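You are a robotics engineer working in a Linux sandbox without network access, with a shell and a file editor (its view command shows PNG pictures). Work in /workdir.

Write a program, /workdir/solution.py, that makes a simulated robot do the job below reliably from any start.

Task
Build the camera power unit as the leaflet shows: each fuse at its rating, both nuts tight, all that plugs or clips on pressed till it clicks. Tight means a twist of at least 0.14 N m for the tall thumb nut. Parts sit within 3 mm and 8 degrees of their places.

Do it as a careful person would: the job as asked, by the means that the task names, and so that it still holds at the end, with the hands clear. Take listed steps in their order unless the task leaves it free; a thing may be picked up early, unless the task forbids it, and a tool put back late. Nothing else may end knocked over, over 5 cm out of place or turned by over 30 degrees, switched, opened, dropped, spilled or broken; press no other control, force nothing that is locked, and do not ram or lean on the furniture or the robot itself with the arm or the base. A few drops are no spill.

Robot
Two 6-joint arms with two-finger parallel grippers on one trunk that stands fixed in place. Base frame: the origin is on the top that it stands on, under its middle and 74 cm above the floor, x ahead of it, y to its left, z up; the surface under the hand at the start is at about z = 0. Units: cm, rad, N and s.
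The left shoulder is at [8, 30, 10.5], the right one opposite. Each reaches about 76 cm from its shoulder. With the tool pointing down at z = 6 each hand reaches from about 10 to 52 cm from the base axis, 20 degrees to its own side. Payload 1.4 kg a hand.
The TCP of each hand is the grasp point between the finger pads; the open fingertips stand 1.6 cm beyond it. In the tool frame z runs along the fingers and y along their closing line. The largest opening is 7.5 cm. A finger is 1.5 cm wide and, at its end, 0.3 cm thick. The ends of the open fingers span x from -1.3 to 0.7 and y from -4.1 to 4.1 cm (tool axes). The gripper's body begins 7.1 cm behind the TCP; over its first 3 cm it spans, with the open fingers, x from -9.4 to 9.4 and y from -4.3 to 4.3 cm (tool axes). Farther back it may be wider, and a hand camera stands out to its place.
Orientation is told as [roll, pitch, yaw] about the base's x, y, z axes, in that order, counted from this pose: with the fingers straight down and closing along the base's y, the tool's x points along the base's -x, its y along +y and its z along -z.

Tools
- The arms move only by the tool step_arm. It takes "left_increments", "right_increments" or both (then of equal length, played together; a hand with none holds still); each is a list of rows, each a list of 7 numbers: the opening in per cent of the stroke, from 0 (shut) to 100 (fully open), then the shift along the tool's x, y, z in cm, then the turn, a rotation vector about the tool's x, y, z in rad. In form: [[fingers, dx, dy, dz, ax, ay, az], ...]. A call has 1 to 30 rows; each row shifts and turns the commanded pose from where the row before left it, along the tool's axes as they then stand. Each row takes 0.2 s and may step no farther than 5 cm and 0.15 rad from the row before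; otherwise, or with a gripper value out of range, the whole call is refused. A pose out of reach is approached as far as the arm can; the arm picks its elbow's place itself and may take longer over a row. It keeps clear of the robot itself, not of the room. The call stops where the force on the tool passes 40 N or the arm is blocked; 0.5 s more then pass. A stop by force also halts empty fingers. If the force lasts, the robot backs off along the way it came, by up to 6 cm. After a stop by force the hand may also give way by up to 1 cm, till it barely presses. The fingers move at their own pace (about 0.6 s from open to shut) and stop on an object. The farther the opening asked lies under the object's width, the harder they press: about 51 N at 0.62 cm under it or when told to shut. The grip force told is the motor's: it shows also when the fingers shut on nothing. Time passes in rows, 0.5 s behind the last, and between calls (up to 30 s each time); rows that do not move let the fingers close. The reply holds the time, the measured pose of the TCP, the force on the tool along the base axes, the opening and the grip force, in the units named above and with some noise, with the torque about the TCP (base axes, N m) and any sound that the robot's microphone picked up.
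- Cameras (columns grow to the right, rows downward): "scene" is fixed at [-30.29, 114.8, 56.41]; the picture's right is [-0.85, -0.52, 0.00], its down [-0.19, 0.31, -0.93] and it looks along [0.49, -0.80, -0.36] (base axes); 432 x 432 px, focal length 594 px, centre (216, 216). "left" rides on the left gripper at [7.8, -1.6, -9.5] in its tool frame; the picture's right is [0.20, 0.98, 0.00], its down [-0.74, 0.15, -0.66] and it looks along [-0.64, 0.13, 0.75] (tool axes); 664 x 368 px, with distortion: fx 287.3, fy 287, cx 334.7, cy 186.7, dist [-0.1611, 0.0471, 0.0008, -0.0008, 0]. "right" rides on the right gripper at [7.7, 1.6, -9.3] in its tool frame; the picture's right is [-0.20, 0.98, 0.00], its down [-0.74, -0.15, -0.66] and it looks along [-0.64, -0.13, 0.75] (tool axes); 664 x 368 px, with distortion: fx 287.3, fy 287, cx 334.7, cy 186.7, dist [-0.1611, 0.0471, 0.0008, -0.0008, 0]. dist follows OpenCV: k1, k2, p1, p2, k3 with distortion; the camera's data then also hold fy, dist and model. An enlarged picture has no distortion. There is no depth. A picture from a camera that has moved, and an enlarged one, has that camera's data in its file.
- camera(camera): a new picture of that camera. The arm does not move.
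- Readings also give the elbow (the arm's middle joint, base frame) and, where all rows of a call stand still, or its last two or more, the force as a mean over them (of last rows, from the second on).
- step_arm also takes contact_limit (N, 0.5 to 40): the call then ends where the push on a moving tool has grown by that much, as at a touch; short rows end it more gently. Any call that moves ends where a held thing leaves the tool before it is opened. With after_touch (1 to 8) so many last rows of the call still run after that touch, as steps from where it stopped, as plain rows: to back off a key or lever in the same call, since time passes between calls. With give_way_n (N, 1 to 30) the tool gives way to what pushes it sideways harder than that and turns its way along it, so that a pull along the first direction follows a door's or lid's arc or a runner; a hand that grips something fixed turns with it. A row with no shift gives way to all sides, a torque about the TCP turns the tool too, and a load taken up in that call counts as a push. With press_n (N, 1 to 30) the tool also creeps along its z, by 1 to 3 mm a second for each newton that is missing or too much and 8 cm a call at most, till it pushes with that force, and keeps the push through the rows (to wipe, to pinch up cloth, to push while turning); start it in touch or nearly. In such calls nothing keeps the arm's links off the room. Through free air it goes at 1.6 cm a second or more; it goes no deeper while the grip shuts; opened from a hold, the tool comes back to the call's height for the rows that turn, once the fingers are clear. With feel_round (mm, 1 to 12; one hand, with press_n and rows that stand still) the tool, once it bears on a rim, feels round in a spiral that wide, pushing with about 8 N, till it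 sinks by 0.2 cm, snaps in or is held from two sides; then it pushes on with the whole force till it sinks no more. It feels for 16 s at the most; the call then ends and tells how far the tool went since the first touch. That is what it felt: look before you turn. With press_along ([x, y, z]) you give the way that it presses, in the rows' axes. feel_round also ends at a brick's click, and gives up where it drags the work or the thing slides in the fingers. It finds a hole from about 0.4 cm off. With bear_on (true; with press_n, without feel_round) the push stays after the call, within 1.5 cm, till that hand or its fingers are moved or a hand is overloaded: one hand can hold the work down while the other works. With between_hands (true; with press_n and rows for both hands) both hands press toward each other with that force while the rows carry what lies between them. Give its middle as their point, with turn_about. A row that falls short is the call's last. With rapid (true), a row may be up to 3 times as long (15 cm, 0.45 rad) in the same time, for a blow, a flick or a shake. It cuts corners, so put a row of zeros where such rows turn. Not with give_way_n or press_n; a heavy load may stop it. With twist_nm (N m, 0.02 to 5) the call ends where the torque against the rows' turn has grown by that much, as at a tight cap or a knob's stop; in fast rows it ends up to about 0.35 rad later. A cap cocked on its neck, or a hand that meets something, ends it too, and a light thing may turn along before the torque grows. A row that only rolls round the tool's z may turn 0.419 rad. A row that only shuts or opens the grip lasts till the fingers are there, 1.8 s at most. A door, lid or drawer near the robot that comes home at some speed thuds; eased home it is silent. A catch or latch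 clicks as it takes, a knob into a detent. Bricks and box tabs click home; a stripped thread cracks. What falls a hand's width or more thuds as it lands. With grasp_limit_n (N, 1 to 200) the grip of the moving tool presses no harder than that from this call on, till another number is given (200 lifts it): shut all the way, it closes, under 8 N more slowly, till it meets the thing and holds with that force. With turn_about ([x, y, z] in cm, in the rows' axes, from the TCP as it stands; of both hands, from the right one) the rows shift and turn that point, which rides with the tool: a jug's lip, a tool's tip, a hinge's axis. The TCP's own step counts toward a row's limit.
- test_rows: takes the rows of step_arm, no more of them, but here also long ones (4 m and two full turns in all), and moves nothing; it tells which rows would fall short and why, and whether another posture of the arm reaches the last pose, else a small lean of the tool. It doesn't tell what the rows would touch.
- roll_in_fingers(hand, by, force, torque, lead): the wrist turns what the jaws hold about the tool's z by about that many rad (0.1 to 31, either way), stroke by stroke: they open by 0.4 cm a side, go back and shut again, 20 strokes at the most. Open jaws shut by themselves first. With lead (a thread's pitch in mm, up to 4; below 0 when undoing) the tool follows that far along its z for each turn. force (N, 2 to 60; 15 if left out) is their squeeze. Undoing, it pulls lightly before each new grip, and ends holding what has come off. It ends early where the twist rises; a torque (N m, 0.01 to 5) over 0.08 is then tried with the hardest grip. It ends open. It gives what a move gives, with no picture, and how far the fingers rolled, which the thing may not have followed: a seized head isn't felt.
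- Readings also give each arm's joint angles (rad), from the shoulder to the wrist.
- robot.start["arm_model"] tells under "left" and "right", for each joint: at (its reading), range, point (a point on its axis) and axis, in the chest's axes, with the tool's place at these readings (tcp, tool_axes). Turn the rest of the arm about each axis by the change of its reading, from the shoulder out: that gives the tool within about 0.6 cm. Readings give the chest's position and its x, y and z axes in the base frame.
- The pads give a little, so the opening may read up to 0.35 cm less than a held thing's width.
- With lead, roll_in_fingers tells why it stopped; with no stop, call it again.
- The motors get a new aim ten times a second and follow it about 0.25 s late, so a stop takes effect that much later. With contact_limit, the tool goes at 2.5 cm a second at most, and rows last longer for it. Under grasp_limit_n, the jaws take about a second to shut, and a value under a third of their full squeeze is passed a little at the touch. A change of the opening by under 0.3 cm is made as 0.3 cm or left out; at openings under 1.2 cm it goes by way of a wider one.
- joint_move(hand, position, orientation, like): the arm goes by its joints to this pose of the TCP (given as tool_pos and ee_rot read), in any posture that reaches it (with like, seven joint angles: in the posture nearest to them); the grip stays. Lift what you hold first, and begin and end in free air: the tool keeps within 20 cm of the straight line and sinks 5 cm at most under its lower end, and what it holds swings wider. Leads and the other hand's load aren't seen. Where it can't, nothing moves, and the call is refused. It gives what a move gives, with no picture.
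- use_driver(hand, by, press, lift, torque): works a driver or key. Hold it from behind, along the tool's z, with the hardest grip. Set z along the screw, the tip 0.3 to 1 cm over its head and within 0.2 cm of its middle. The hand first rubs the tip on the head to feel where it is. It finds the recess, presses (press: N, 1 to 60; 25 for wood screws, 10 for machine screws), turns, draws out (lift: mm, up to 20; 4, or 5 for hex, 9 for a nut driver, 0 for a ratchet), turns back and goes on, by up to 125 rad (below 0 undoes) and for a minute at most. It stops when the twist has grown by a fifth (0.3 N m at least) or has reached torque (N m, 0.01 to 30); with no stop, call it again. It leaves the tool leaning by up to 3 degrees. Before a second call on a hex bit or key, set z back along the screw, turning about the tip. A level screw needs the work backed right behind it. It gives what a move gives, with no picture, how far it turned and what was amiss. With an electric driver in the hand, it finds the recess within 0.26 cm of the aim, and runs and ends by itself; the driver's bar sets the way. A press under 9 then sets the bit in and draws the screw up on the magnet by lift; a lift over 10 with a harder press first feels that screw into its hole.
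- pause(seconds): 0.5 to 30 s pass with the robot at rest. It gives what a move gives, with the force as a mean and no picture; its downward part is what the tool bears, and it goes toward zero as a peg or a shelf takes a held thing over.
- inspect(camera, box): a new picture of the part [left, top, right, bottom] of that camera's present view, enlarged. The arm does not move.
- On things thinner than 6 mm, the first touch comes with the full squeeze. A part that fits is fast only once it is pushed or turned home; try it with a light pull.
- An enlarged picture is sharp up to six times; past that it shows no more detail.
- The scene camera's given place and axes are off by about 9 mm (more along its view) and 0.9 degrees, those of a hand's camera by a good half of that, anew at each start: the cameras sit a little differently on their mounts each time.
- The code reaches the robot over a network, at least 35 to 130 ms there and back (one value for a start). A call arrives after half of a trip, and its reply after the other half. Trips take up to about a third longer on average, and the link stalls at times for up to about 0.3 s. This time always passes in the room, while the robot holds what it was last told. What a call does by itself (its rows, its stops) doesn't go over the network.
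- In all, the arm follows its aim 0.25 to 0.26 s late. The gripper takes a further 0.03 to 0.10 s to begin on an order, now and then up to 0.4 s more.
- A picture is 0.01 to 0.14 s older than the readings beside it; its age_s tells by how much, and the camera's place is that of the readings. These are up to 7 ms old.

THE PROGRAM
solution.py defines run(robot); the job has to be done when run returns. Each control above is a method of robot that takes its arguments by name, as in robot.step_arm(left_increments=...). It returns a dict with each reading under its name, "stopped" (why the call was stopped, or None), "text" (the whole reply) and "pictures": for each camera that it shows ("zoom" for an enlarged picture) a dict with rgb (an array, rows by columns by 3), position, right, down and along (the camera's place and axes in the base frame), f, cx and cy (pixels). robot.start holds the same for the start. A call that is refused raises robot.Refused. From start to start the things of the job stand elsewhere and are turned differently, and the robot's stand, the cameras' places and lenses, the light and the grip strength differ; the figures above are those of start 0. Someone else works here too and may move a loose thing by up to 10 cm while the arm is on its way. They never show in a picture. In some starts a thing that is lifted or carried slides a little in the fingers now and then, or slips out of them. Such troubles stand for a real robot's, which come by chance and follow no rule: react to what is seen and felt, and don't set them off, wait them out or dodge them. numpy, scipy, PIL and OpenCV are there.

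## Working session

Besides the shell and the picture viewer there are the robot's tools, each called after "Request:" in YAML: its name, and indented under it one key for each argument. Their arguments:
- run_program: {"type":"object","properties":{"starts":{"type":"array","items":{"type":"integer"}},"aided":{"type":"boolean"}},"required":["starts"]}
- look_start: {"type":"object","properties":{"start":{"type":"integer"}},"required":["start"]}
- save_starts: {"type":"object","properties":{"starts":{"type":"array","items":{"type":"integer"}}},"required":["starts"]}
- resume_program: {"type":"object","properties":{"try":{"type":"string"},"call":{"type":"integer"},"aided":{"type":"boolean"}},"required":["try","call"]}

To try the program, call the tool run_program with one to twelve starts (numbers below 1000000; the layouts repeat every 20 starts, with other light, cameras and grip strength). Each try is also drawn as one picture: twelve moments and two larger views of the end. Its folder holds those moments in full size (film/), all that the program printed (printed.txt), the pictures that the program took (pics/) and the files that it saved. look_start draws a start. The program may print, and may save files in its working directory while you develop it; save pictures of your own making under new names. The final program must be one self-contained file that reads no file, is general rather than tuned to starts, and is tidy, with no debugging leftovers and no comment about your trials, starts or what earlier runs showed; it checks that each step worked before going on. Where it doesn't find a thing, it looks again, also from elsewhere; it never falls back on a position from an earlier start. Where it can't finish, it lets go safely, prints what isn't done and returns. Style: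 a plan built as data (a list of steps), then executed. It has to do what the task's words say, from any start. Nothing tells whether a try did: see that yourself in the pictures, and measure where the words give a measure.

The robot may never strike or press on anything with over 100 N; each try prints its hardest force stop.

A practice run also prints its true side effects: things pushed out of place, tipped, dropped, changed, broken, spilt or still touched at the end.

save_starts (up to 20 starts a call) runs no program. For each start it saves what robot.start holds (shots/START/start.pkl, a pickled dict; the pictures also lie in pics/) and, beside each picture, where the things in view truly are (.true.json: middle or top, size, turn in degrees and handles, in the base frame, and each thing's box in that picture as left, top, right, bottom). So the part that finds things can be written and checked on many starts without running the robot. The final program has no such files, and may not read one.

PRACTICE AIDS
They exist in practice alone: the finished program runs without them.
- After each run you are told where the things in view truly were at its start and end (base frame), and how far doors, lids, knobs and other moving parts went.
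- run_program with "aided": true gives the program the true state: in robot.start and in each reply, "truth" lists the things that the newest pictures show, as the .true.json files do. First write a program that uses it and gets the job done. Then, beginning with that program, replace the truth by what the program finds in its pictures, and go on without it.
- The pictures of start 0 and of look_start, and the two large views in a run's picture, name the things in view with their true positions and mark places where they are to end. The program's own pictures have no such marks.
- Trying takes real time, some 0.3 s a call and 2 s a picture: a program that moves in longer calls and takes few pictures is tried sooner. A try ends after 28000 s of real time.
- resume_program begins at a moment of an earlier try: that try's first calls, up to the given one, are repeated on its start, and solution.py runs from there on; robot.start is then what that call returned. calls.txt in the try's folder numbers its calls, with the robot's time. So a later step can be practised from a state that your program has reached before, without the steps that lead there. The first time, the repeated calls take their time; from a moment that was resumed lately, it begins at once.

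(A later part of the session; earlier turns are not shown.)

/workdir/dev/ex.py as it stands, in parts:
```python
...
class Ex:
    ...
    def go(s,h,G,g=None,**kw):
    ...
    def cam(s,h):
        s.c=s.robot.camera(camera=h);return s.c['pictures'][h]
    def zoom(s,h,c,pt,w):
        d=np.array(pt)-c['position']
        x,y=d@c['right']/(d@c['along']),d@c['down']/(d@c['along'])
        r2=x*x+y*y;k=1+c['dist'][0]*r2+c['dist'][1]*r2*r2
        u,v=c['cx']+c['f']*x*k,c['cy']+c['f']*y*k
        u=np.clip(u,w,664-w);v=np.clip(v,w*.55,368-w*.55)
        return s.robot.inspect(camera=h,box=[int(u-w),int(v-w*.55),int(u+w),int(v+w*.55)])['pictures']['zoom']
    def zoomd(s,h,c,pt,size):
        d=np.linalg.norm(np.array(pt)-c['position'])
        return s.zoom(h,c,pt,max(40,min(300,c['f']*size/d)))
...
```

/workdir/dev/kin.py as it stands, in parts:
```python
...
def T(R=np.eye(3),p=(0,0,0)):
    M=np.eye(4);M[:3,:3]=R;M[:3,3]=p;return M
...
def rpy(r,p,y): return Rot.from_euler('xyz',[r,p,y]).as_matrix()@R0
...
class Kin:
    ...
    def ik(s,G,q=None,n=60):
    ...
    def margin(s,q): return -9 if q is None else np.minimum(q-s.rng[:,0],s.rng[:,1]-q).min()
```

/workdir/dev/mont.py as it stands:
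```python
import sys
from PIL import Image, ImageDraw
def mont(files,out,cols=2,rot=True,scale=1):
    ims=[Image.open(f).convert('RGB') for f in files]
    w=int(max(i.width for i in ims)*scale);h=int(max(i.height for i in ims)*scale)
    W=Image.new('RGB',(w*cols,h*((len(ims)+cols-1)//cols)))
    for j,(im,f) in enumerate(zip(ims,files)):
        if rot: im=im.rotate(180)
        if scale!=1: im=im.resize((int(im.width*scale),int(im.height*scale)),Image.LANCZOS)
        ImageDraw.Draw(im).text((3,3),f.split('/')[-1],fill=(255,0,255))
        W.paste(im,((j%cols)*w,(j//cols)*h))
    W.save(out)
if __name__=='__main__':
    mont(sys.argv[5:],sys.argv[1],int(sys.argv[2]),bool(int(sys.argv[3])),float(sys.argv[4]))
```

View /workdir/v/a.png

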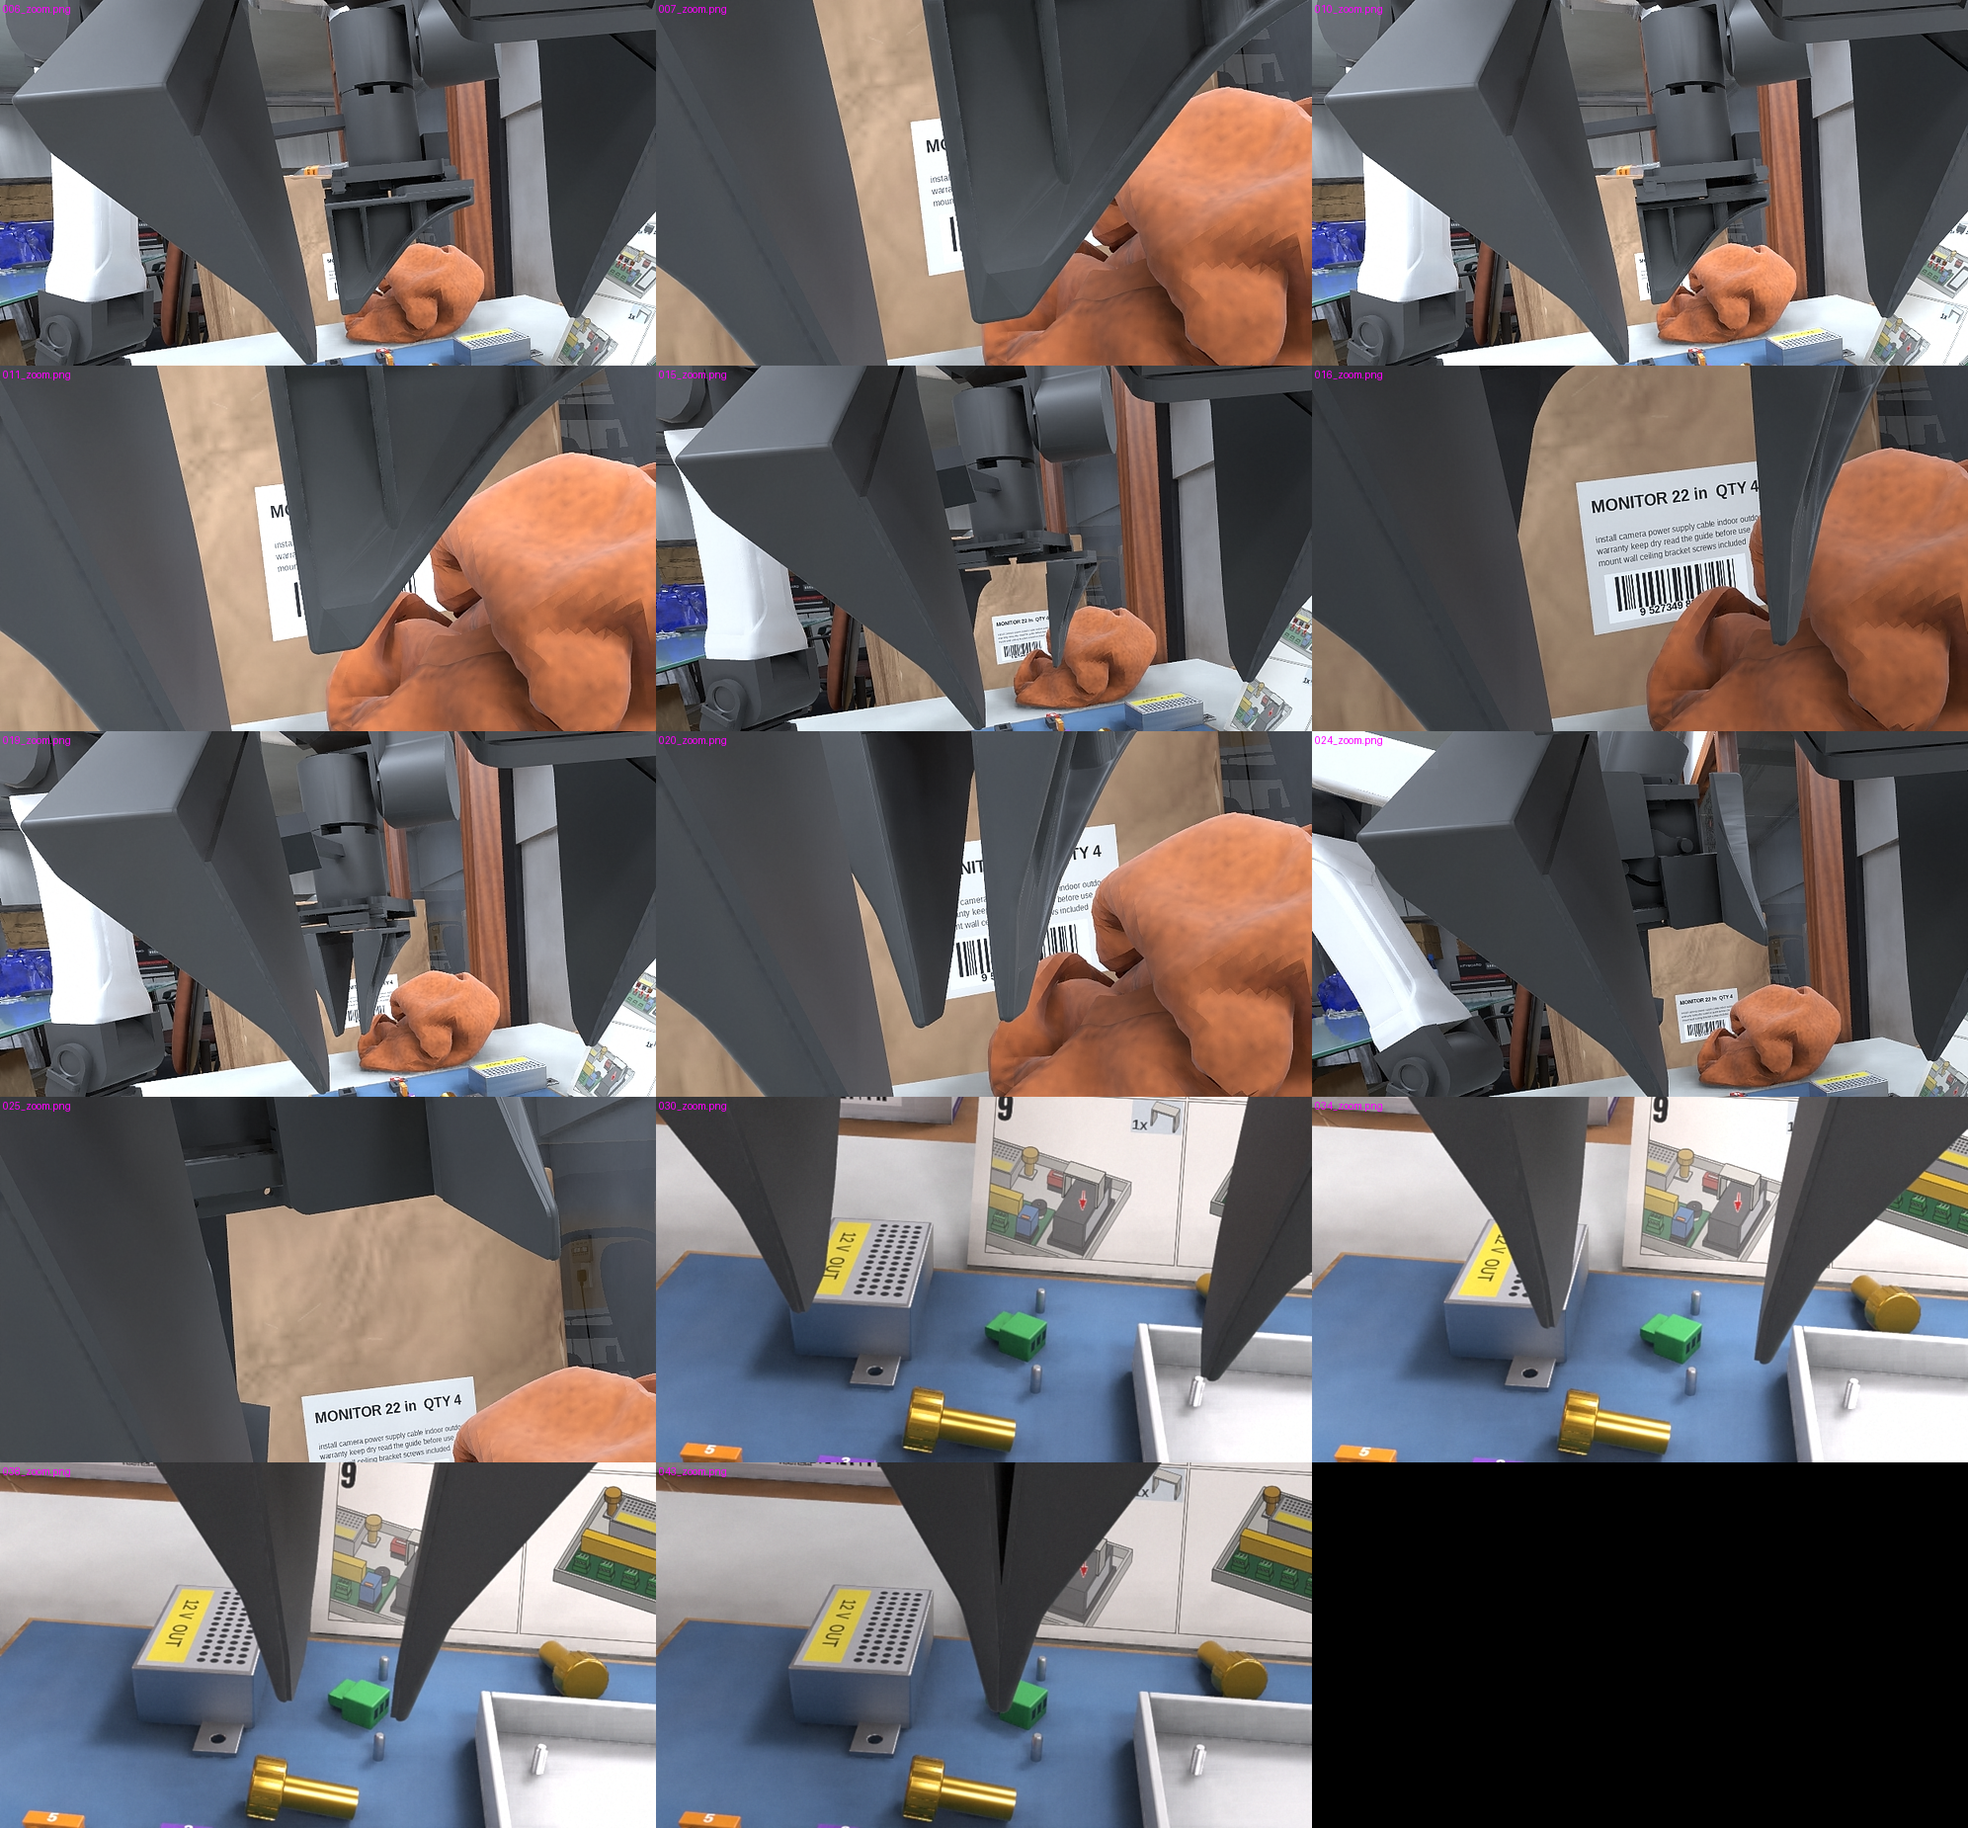

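```bash
cd /workdir; python3 - <<'EOF'
import json
for t in json.load(open('shots/10/pics/000_scene.true.json'))['things']:
    if t['name'] in ('blue job board','power unit chassis','power unit leaflet','battery clip'): print(t)
EOF
cat > solution.py <<'EOF'
import sys;sys.path.insert(0,'/workdir/dev')
from ex import *
import time
def run(robot):
    E=Ex(robot);D=[]
    tr={t['name']:t for t in robot.start['truth']}
    C=np.array([36.5,-2,1])
    rng=np.random.default_rng(0)
    for h,sg in (('left',1),('right',-1)):
        K=E.K[h];n=0
        E.go(h,T(rpy(0,-0.3,0),[34,sg*28,18]))
        while n<14:
            az=rng.uniform(-1.7,1.0)*sg;pit=rng.uniform(-0.4,0.3);rol=rng.uniform(-0.4,0.4);dist=rng.uniform(20,32)
            R=rpy(rol,pit,az);cm=np.array([7.8,-1.6*sg,-9.5])
            v=R@np.array([-0.38,0.13*sg,0.92]);v/=np.linalg.norm(v)
            G=T(R,C-dist*v-R@cm)
            if G[2,3]<10 or K.margin(K.ik(G))<0.03: continue
            n+=1
            t0=time.time();E.go(h,G);t1=time.time()
            c=E.cam(h);t2=time.time()
            z=E.zoomd(h,c,C,14);t3=time.time()
            print('times',t1-t0,t2-t1,t3-t2)
            D.append(dict(h=h,r={k:v for k,v in E.r.items() if k not in('truth','pictures')},cmd=E.cmd[h],pics=[c,z]))
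        E.go(h,T(rpy(0,-0.3,0),[34,sg*28,18]))
    pickle.dump(D,open('cal.pkl','wb'))
EOF
```

```text
{'name': 'battery clip', 'centre': [44.7, -37.9, 1.8], 'size': [5.1, 2.4, 4.7], 'yaw': 68.0, 'tilt': 86, 'foot_top_z': [0.0, 3.7], 'box': [361, 274, 394, 301]}
{'name': 'blue job board', 'centre': [34.0, -2.0, 1.1], 'size': [72.0, 27.0, 2.1], 'yaw': -90.0, 'tilt': 0, 'foot_top_z': [0.0, 2.1], 'box': [102, 213, 383, 336]}
{'name': 'power unit chassis', 'centre': [31.5, -2.0, 2.1], 'size': [26.0, 17.0, 2.4], 'yaw': -90.0, 'tilt': 0, 'foot_top_z': [0.9, 3.3], 'box': [159, 229, 283, 281]}
{'name': 'power unit leaflet', 'centre': [58.3, -2.0, 13.3], 'size': [42.0, 19.3, 26.5], 'yaw': -90.0, 'tilt': 0, 'foot_top_z': [0.0, 26.5], 'box': [210, 126, 372, 268]}
```

Request:
run_program:
  starts: [4]
  aided: true

```text
start 4: the program ran to its end; ended at 95 s after 88 calls; force stops 0; side effects: none; picture: runs/009_start4/film.png
truly, at the start (base frame, cm): supply module middle [48.1, 23.0, 2.3], turned -178.0 degrees; standby block battery middle [45.5, -22.0, 3.5], turned -90.0 degrees; purple blade fuse middle [36.0, 21.0, 1.9], turned -90.0 degrees; terminal block middle [20.0, 6.3, 0.6], turned -133.0 degrees; red blade fuse middle [36.9, 32.4, 1.2], turned -82.0 degrees; terminal block middle [18.5, 10.9, 0.6], turned -7.0 degrees; grey blade fuse middle [32.5, 13.3, 1.2], turned 158.0 degrees; terminal block middle [24.4, 23.8, 0.9], turned 81.0 degrees; orange blade fuse middle [36.0, 25.5, 1.9], turned -90.0 degrees; terminal block middle [46.1, 16.0, 1.5], turned -27.0 degrees; fuse guard middle [29.0, -27.5, 2.4], turned -90.0 degrees; plug-in relay middle [31.2, -18.3, 2.0], turned -85.0 degrees; round buzzer middle [41.6, -30.3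, 1.9], turned 35.0 degrees; tamper contact middle [41.7, -43.8, 0.6], turned -93.0 degrees; tall thumb nut middle [49.8, 6.4, 1.8], turned 13.0 degrees; tall thumb nut middle [39.4, 17.7, 1.8], turned -87.0 degrees
truly, at the end (base frame, cm): supply module middle [48.1, 23.0, 2.3], turned -178.0 degrees; standby block battery middle [45.5, -22.0, 3.5], turned -90.0 degrees; purple blade fuse middle [36.0, 21.0, 1.9], turned -90.0 degrees; terminal block middle [20.0, 6.3, 0.6], turned -133.0 degrees; terminal block middle [18.5, 10.9, 0.6], turned -7.0 degrees; grey blade fuse middle [32.5, 13.3, 1.2], turned 158.0 degrees; terminal block middle [24.4, 23.8, 0.9], turned 81.0 degrees; orange blade fuse middle [36.0, 25.5, 1.9], turned -90.0 degrees; terminal block middle [46.1, 16.0, 1.5], turned -27.0 degrees; fuse guard middle [29.0, -27.5, 2.4], turned -90.0 degrees; plug-in relay middle [31.2, -18.3, 2.0], turned -85.0 degrees; round buzzer middle [41.6, -30.3, 1.9], turned 35.0 degrees; tamper contact middle [41.7, -43.8, 0.6], turned -93.0 degrees; tall thumb nut middle [49.8, 6.4, 1.8], turned 13.0 degrees; tall thumb nut middle [39.4, 17.7, 1.8], turned -87.0 degrees; battery clip middle [51.3, -32.8, 2.1], turned 146.0 degrees
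13672 0.6763801574707031 0.43701601028442383
left [32.1  -1.29 11.13] err [ 0.02 -0.08  0.19] [-0.13  0.25  0.6 ] None []
times 1.8404271602630615 0.5340685844421387 0.4318232536315918
left [34.49 -2.23 10.94] err [ 0.17 -0.07 -0.1 ] [-0.18 -0.43  0.34] None []
times 1.2555599212646484 0.552133321762085 0.4366586208343506
left [34. 28. 18.] err [-0.04  0.11  0.08] [0.03 0.4  0.11] None []
right [ 34. -28.  18.] err [ 0.04  0.09 -0.05] [-0.15  0.   -0.11] None []
right [28.58 -8.97 16.44] err [-0.06  0.1  -0.02] [ 0.3  -0.12 -0.06] None []
times 1.4967732429504395 0.6197457313537598 0.4296610355377197
right [28.63 -2.83 19.52] err [-0.07 -0.05 -0.04] [-0.02  0.17  0.05] None []
times 2.2244226932525635 0.6015410423278809 0.4017024040222168
right [35.42 -1.14 11.21] err [ 0.25  0.09 -0.09] [-0.37 -0.08 -0.08] None []
times 1.438044548034668 0.6015748977661133 0.47727346420288086
right [36.11 -4.1  10.61] err [ 0.02 -0.03  0.09] [0.41 0.06 0.15] None []
times 1.4337234497070312 0.5368914604187012 0.449293851852417
right [36.36 -5.6  11.52] err [-0.02  0.04 -0.1 ] [0.35 0.03 0.09] None []
times 1.3069369792938232 0.6650791168212891 0.42240476608276367
right [24.79  1.75 15.58] err [0.02 0.11 0.17] [-0.17  0.21 -0.16] None []
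times 1.9644203186035156 0.6462802886962891 0.4339475631713867
right [35.6  -6.69 10.93] err [ 0.01  0.04 -0.02] [0.07 0.42 0.07] None []
times 3.0312273502349854 0.8459146022796631 0.4813382625579834
right [34.71 -5.6  14.13] err [ 0.13 -0.05 -0.17] [ 0.17 -0.33 -0.32] None []
times 1.0108234882354736 0.543508768081665 0.41026997566223145
right [33.62 -3.2  18.31] err [ 0.06 -0.01  0.13] [ 0.41  0.04 -0.45] None []
times 3.2783544063568115 0.5971715450286865 0.4155604839324951
right [38.2  -3.84 11.6 ] err [ 0.1  -0.05 -0.09] [ 0.38 -0.32  0.07] None []
times 1.1263089179992676 0.5801117420196533 0.42803144454956055
right [31.71  2.1  12.81] err [0.07 0.1  0.34] [ 0.17  0.53 -0.15] None []
times 1.395702600479126 0.5461018085479736 0.4513814449310303
right [30.64 -1.86 18.58] err [ 0.07 -0.    0.03] [-0.02 -0.05 -0.66] None []
times 1.5955712795257568 0.5793406963348389 0.39713454246520996
right [33.83 -3.93 11.27] err [ 0.14 -0.01 -0.16] [ 0.27 -0.12  0.12] None []
times 2.40474796295166 0.5485177040100098 0.4110274314880371
right [34.38 -2.57 15.65] err [ 0.08 -0.01 -0.  ] [ 0.19 -0.22 -0.32] None []
times 1.2370047569274902 0.6084063053131104 0.3966715335845947
right [ 34. -28.  18.] err [-0.15  0.21  0.03] [-0.35  0.12 -0.22] None []
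```

```bash
cd /workdir; ls runs/009_start4; Z=$(ls runs/009_start4/pics/*zoom.png); python3 dev/mont.py v/a.png 5 1 0.55 $Z
```

```text
cal.pkl
calls.txt
film
film.png
pics
printed.txt
solution.py
```

View /workdir/v/a.png

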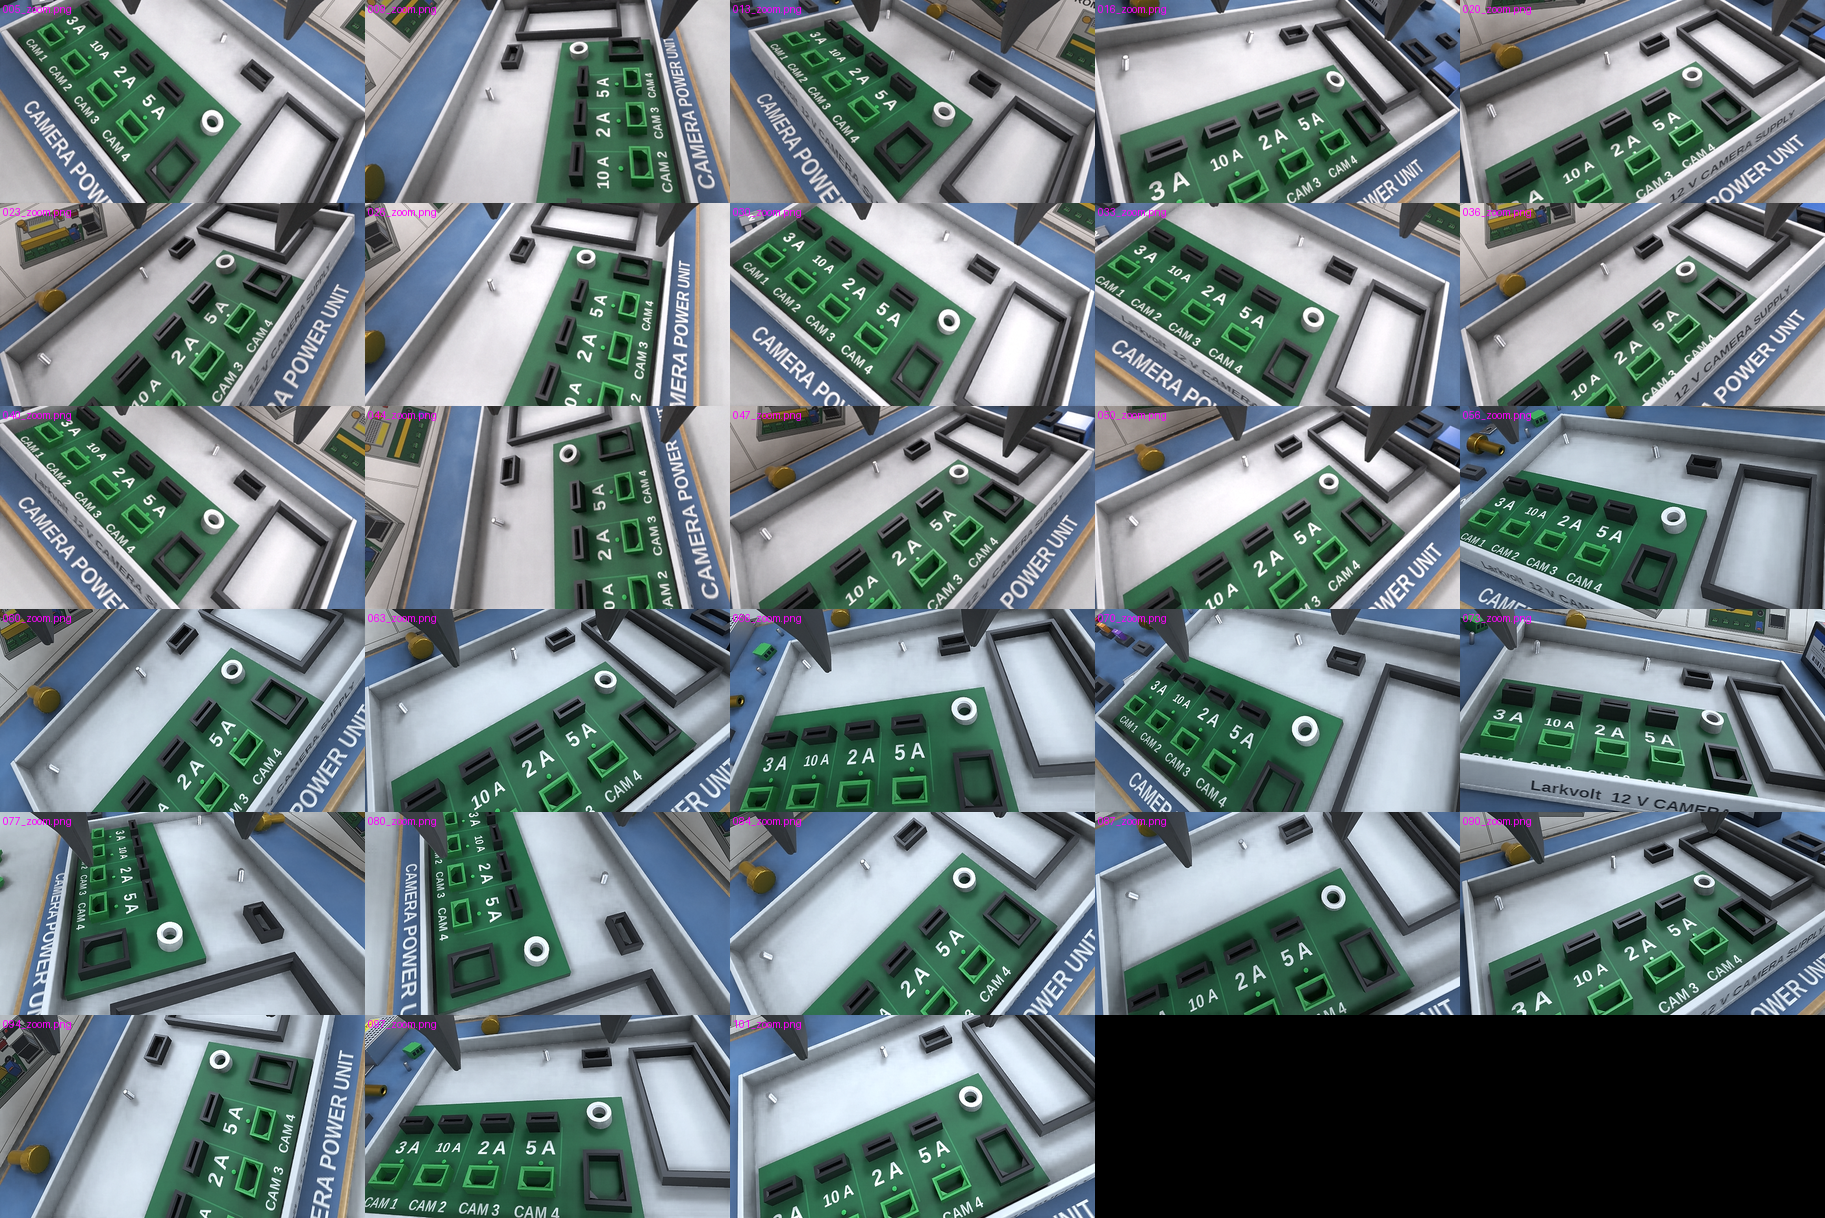

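```bash
cd /workdir; mkdir -p src; cat > src/a_geom.py <<'EOF'
import itertools
import math

import cv2
import numpy as np
from scipy.optimize import least_squares, linear_sum_assignment
from scipy.spatial import ConvexHull
from scipy.spatial.transform import Rotation

# ======================================================================== poses
# A pose is a 4 x 4 matrix; lengths are in cm.

EYE = np.eye(4)
X, Y, Z = np.eye(3)
TOOL_DOWN = np.diag([-1.0, 1.0, -1.0])


def pose(turn=None, at=(0, 0, 0)):
    m = np.eye(4)
    if turn is not None:
        m[:3, :3] = turn
    m[:3, 3] = at
    return m


def shift(*at):
    return pose(None, at if len(at) == 3 else at[0])


def rot(vector):
    return cv2.Rodrigues(np.asarray(vector, float))[0]


def rotvec(turn):
    v = np.array([turn[2, 1] - turn[1, 2], turn[0, 2] - turn[2, 0], turn[1, 0] - turn[0, 1]]) / 2
    sine, cosine = math.sqrt(v @ v), (turn[0, 0] + turn[1, 1] + turn[2, 2] - 1) / 2
    if cosine < -0.9:
        return Rotation.from_matrix(turn[:3, :3]).as_rotvec()
    return v if sine < 1e-9 else v * (math.atan2(sine, cosine) / sine)


def spin(vector):
    return pose(rot(vector))


def inv(m):
    return pose(m[:3, :3].T, -m[:3, :3].T @ m[:3, 3])


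def apply(m, points):
    return np.asarray(points, float) @ m[:3, :3].T + m[:3, 3]


def unit(v):
    v = np.asarray(v, float)
    return v / np.maximum(np.linalg.norm(v, axis=-1, keepdims=True), 1e-12)


def norm(v):
    return float(np.linalg.norm(v))


def nudged(m, step):
    """The pose m, shifted and turned along its own axes."""
    return m @ pose(rot(step[3:]), step[:3])


def step_between(a, b):
    d = inv(a) @ b
    return np.r_[d[:3, 3], rotvec(d)]


def tool_turn(roll, pitch, yaw):
    return rot(Z * yaw) @ rot(Y * pitch) @ rot(X * roll) @ TOOL_DOWN


def turn_onto(a, b):
    """The least turn that brings the direction a onto b."""
    axis = np.cross(a, b)
    if norm(axis) < 1e-9:
        return np.eye(3) if a @ b > 0 else rot(unit(np.cross(a, [0.8, 0.6, 0.01])) * math.pi)
    return rot(unit(axis) * math.atan2(norm(axis), a @ b))


def angle(a, b):
    return math.acos(np.clip(unit(a) @ unit(b), -1, 1))
EOF
cat > src/b_solid.py <<'EOF'
# ======================================================================== solids
# Things are modelled as unions of coloured convex pieces.


class Piece:
    """A convex solid: its corners, the planes of its faces and its edges."""

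    def __init__(self, corners, colour, solid=True):
        self.corners, self.colour, self.solid = np.asarray(corners, float), np.array(colour, float), solid
        hull = ConvexHull(self.corners)
        planes, face = [], []
        for equation in hull.equations:
            same = [i for i, p in enumerate(planes) if np.abs(p - equation).max() < 1e-5]
            face.append(same[0] if same else len(planes))
            if not same:
                planes.append(equation)
        self.planes = np.array(planes)
        self.edges = [(*np.delete(hull.simplices[i], k), face[i], face[j])
                      for i, around in enumerate(hull.neighbors) for k, j in enumerate(around)
                      if i < j and face[i] != face[j]]
        self.low, self.high = self.corners.min(0), self.corners.max(0)


class Body:
    def __init__(self, pieces):
        self.pieces = pieces
        self.corners = np.vstack([p.corners for p in pieces if p.solid])
        self.low, self.high = self.corners.min(0), self.corners.max(0)
        self.middle, self.radius = (self.low + self.high) / 2, norm(self.high - self.low) / 2
        self.centres = np.array([(p.low + p.high) / 2 for p in pieces])
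        self.radii = np.array([norm(p.high - p.low) / 2 for p in pieces])
        self.ends = np.array([(p.corners[a], p.corners[b]) for p in pieces for a, b, _, _ in p.edges])
        self.sides = np.array([(p.planes[f], p.planes[g]) for p in pieces for _, _, f, g in p.edges])
        self.owner = np.array([i for i, p in enumerate(pieces) for _ in p.edges])

    def cast(self, origin, rays):
        """For unit rays from one origin: distance, normal and colour of the first hit."""
        reach, normal, colour = np.full(len(rays), np.inf), np.zeros((len(rays), 3)), np.zeros((len(rays), 3))
        to = self.centres - origin
        cone = np.sqrt(np.maximum((to * to).sum(1) - self.radii ** 2, 0))
        near = (to @ rays.T > cone[:, None]) | (cone == 0)[:, None]
        for i in np.flatnonzero(near.any(1)):
            piece, idx = self.pieces[i], np.flatnonzero(near[i])
            slope = piece.planes[:, :3] @ rays[idx].T
            slope[slope == 0] = 1e-12
            t = -(piece.planes[:, :3] @ origin + piece.planes[:, 3])[:, None] / slope
            entering = np.where(slope < 0, t, -np.inf)
            enter, leave = entering.max(0), np.where(slope > 0, t, np.inf).min(0)
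            hit = (enter < leave) & (enter > 0) & (enter < reach[idx])
            idx = idx[hit]
            reach[idx], colour[idx] = enter[hit], piece.colour
            normal[idx] = piece.planes[entering[:, hit].argmax(0), :3]
        return reach, normal, colour

    def clearance(self, points, limit=3.0):
        """Roughly how far each point is from the body; below 0 inside it."""
        gap = np.full(len(points), limit)
        low, high = points.min(0) - limit, points.max(0) + limit
        for piece in self.pieces:
            if piece.solid and (piece.high > low).all() and (piece.low < high).all():
                gap = np.minimum(gap, (piece.planes[:, :3] @ points.T + piece.planes[:, 3:]).max(0))
        return gap


def cast(scene, origin, rays):
    """Ray casting in a list of (body, pose); also tells which of them each ray hits."""
    reach, which = np.full(len(rays), np.inf), np.full(len(rays), -1)
    normal, colour = np.zeros((len(rays), 3)), np.zeros((len(rays), 3))
    for i, (body, at) in enumerate(scene):
        r, n, c = body.cast(apply(inv(at), origin), rays @ at[:3, :3])
        hit = r < reach
        reach[hit], normal[hit], colour[hit], which[hit] = r[hit], n[hit] @ at[:3, :3].T, c[hit], i
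    return reach, normal, colour, which


def rect(dx, dy, x=0.0, y=0.0):
    return np.array([(-1, -1), (1, -1), (1, 1), (-1, 1)]) * (dx / 2, dy / 2) + (x, y)


def ring(radius, x=0.0, y=0.0, n=20):
    a = (np.arange(n) + 0.5) * 2 * math.pi / n
    return np.c_[np.cos(a), np.sin(a)] * radius * 2 / (1 + math.cos(math.pi / n)) + (x, y)


def loft(colour, *levels, solid=True):
    """The convex solid through outlines, each given with its height."""
    return Piece(np.vstack([np.c_[outline, np.full(len(outline), z)] for outline, z in levels]), colour, solid)


def prism(colour, outline, z0, z1):
    return loft(colour, (outline, z0), (outline, z1))


def patch(colour, outline, axis, level):
    """A printed mark on a face; the outline is in the two other axes."""
    return Piece(np.vstack([np.insert(outline, axis, level + d, 1) for d in (-0.004, 0.004)]), colour, False)


def walls(colour, outer, inner, z0, z1, lead=0.0):
    """A tube between two outlines with as many corners, its mouth bevelled by lead."""
    pieces, middle = [], inner.mean(0)
    for i in range(len(outer)):
        side = [i - 1, i]
        if len(inner) == 4:
            mouth = inner + lead * np.sign(inner - middle)
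        else:
            mouth = inner + lead * unit(inner - middle)
        levels = [(np.vstack([outer[side], inner[side]]), z0), (inner[side], z1 - lead),
                  (np.vstack([outer[side], mouth[side]]), z1)]
        pieces.append(loft(colour, *levels))
    return pieces
EOF
cat > dev/build.py <<'EOF'
import glob,sys
def source(skip=()):
    return '\n\n'.join(open(f).read() for f in sorted(glob.glob('/workdir/src/*.py')) if not any(s in f for s in skip))
if __name__=='__main__':
    extra=''.join('\n\n'+open(f).read() for f in sys.argv[1:])
    open('/workdir/solution.py','w').write(source()+extra)
EOF
cat > dev/sol.py <<'EOF'
import glob as _g
for _f in sorted(_g.glob('/workdir/src/*.py')):
    exec(compile(open(_f).read(),_f,'exec'),globals())
import pickle,json,sys,time
np.set_printoptions(precision=3,suppress=True,linewidth=200)
EOF
cat > /tmp/t.py <<'EOF'
import sys;sys.path.insert(0,'/workdir/dev')
from sol import *
D=pickle.load(open('/workdir/runs/009_start4/cal.pkl','rb'))
print({k:v for k,v in D[26]['pics'][0].items() if k!='rgb'});print({k:v for k,v in D[26]['pics'][1].items() if k!='rgb'})
def rectify(c,z,x0=47,y0=14,s=45,W=1450,H=950):
    v,u=np.mgrid[:H,:W];P=np.dstack([x0-v/s,y0-u/s,np.full(u.shape,z)])-c['position']
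    x,y=P@c['right']/(P@c['along']),P@c['down']/(P@c['along'])
    k=1
    if 'dist' in c: r2=x*x+y*y;k=1+c['dist'][0]*r2+c['dist'][1]*r2*r2
    im=cv2.remap(c['rgb'],(c['cx']+c['f']*x*k).astype('f4'),(c['cy']+c['f']*y*k).astype('f4'),cv2.INTER_CUBIC)
    for i in range(0,W,s):
        cv2.putText(im,str(int(y0-i/s+2)),(i,12),0,0.4,(255,0,255))
        for j in range(0,H,s): cv2.circle(im,(i,j),1,(255,0,255),-1)
    for j in range(0,H,s): cv2.putText(im,str(x0-j/s-36.5),(0,j),0,0.4,(255,0,255))
    return im
cv2.imwrite('/workdir/v/a.png',rectify(D[26]['pics'][0],2.2,x0=47.5)[...,::-1])
EOF
python3 /tmp/t.py
```

```text
{'position': array([24.33, -7.15, 18.95]), 'right': array([-0.115,  0.96 ,  0.254]), 'down': array([ 0.628, -0.128,  0.767]), 'along': array([ 0.769,  0.247, -0.589]), 'f': 287.3, 'cx': 334.7, 'cy': 186.7, 'fy': 287.0, 'dist': array([-0.161,  0.047,  0.001, -0.001,  0.   ]), 'model': 'radial', 'age_s': 0.031}
{'position': array([24.33, -7.14, 18.96]), 'right': array([-0.114,  0.96 ,  0.254]), 'down': array([ 0.628, -0.128,  0.767]), 'along': array([ 0.769,  0.247, -0.589]), 'f': 465.7, 'cx': 359.3, 'cy': 348.2, 'age_s': 0.034}
```

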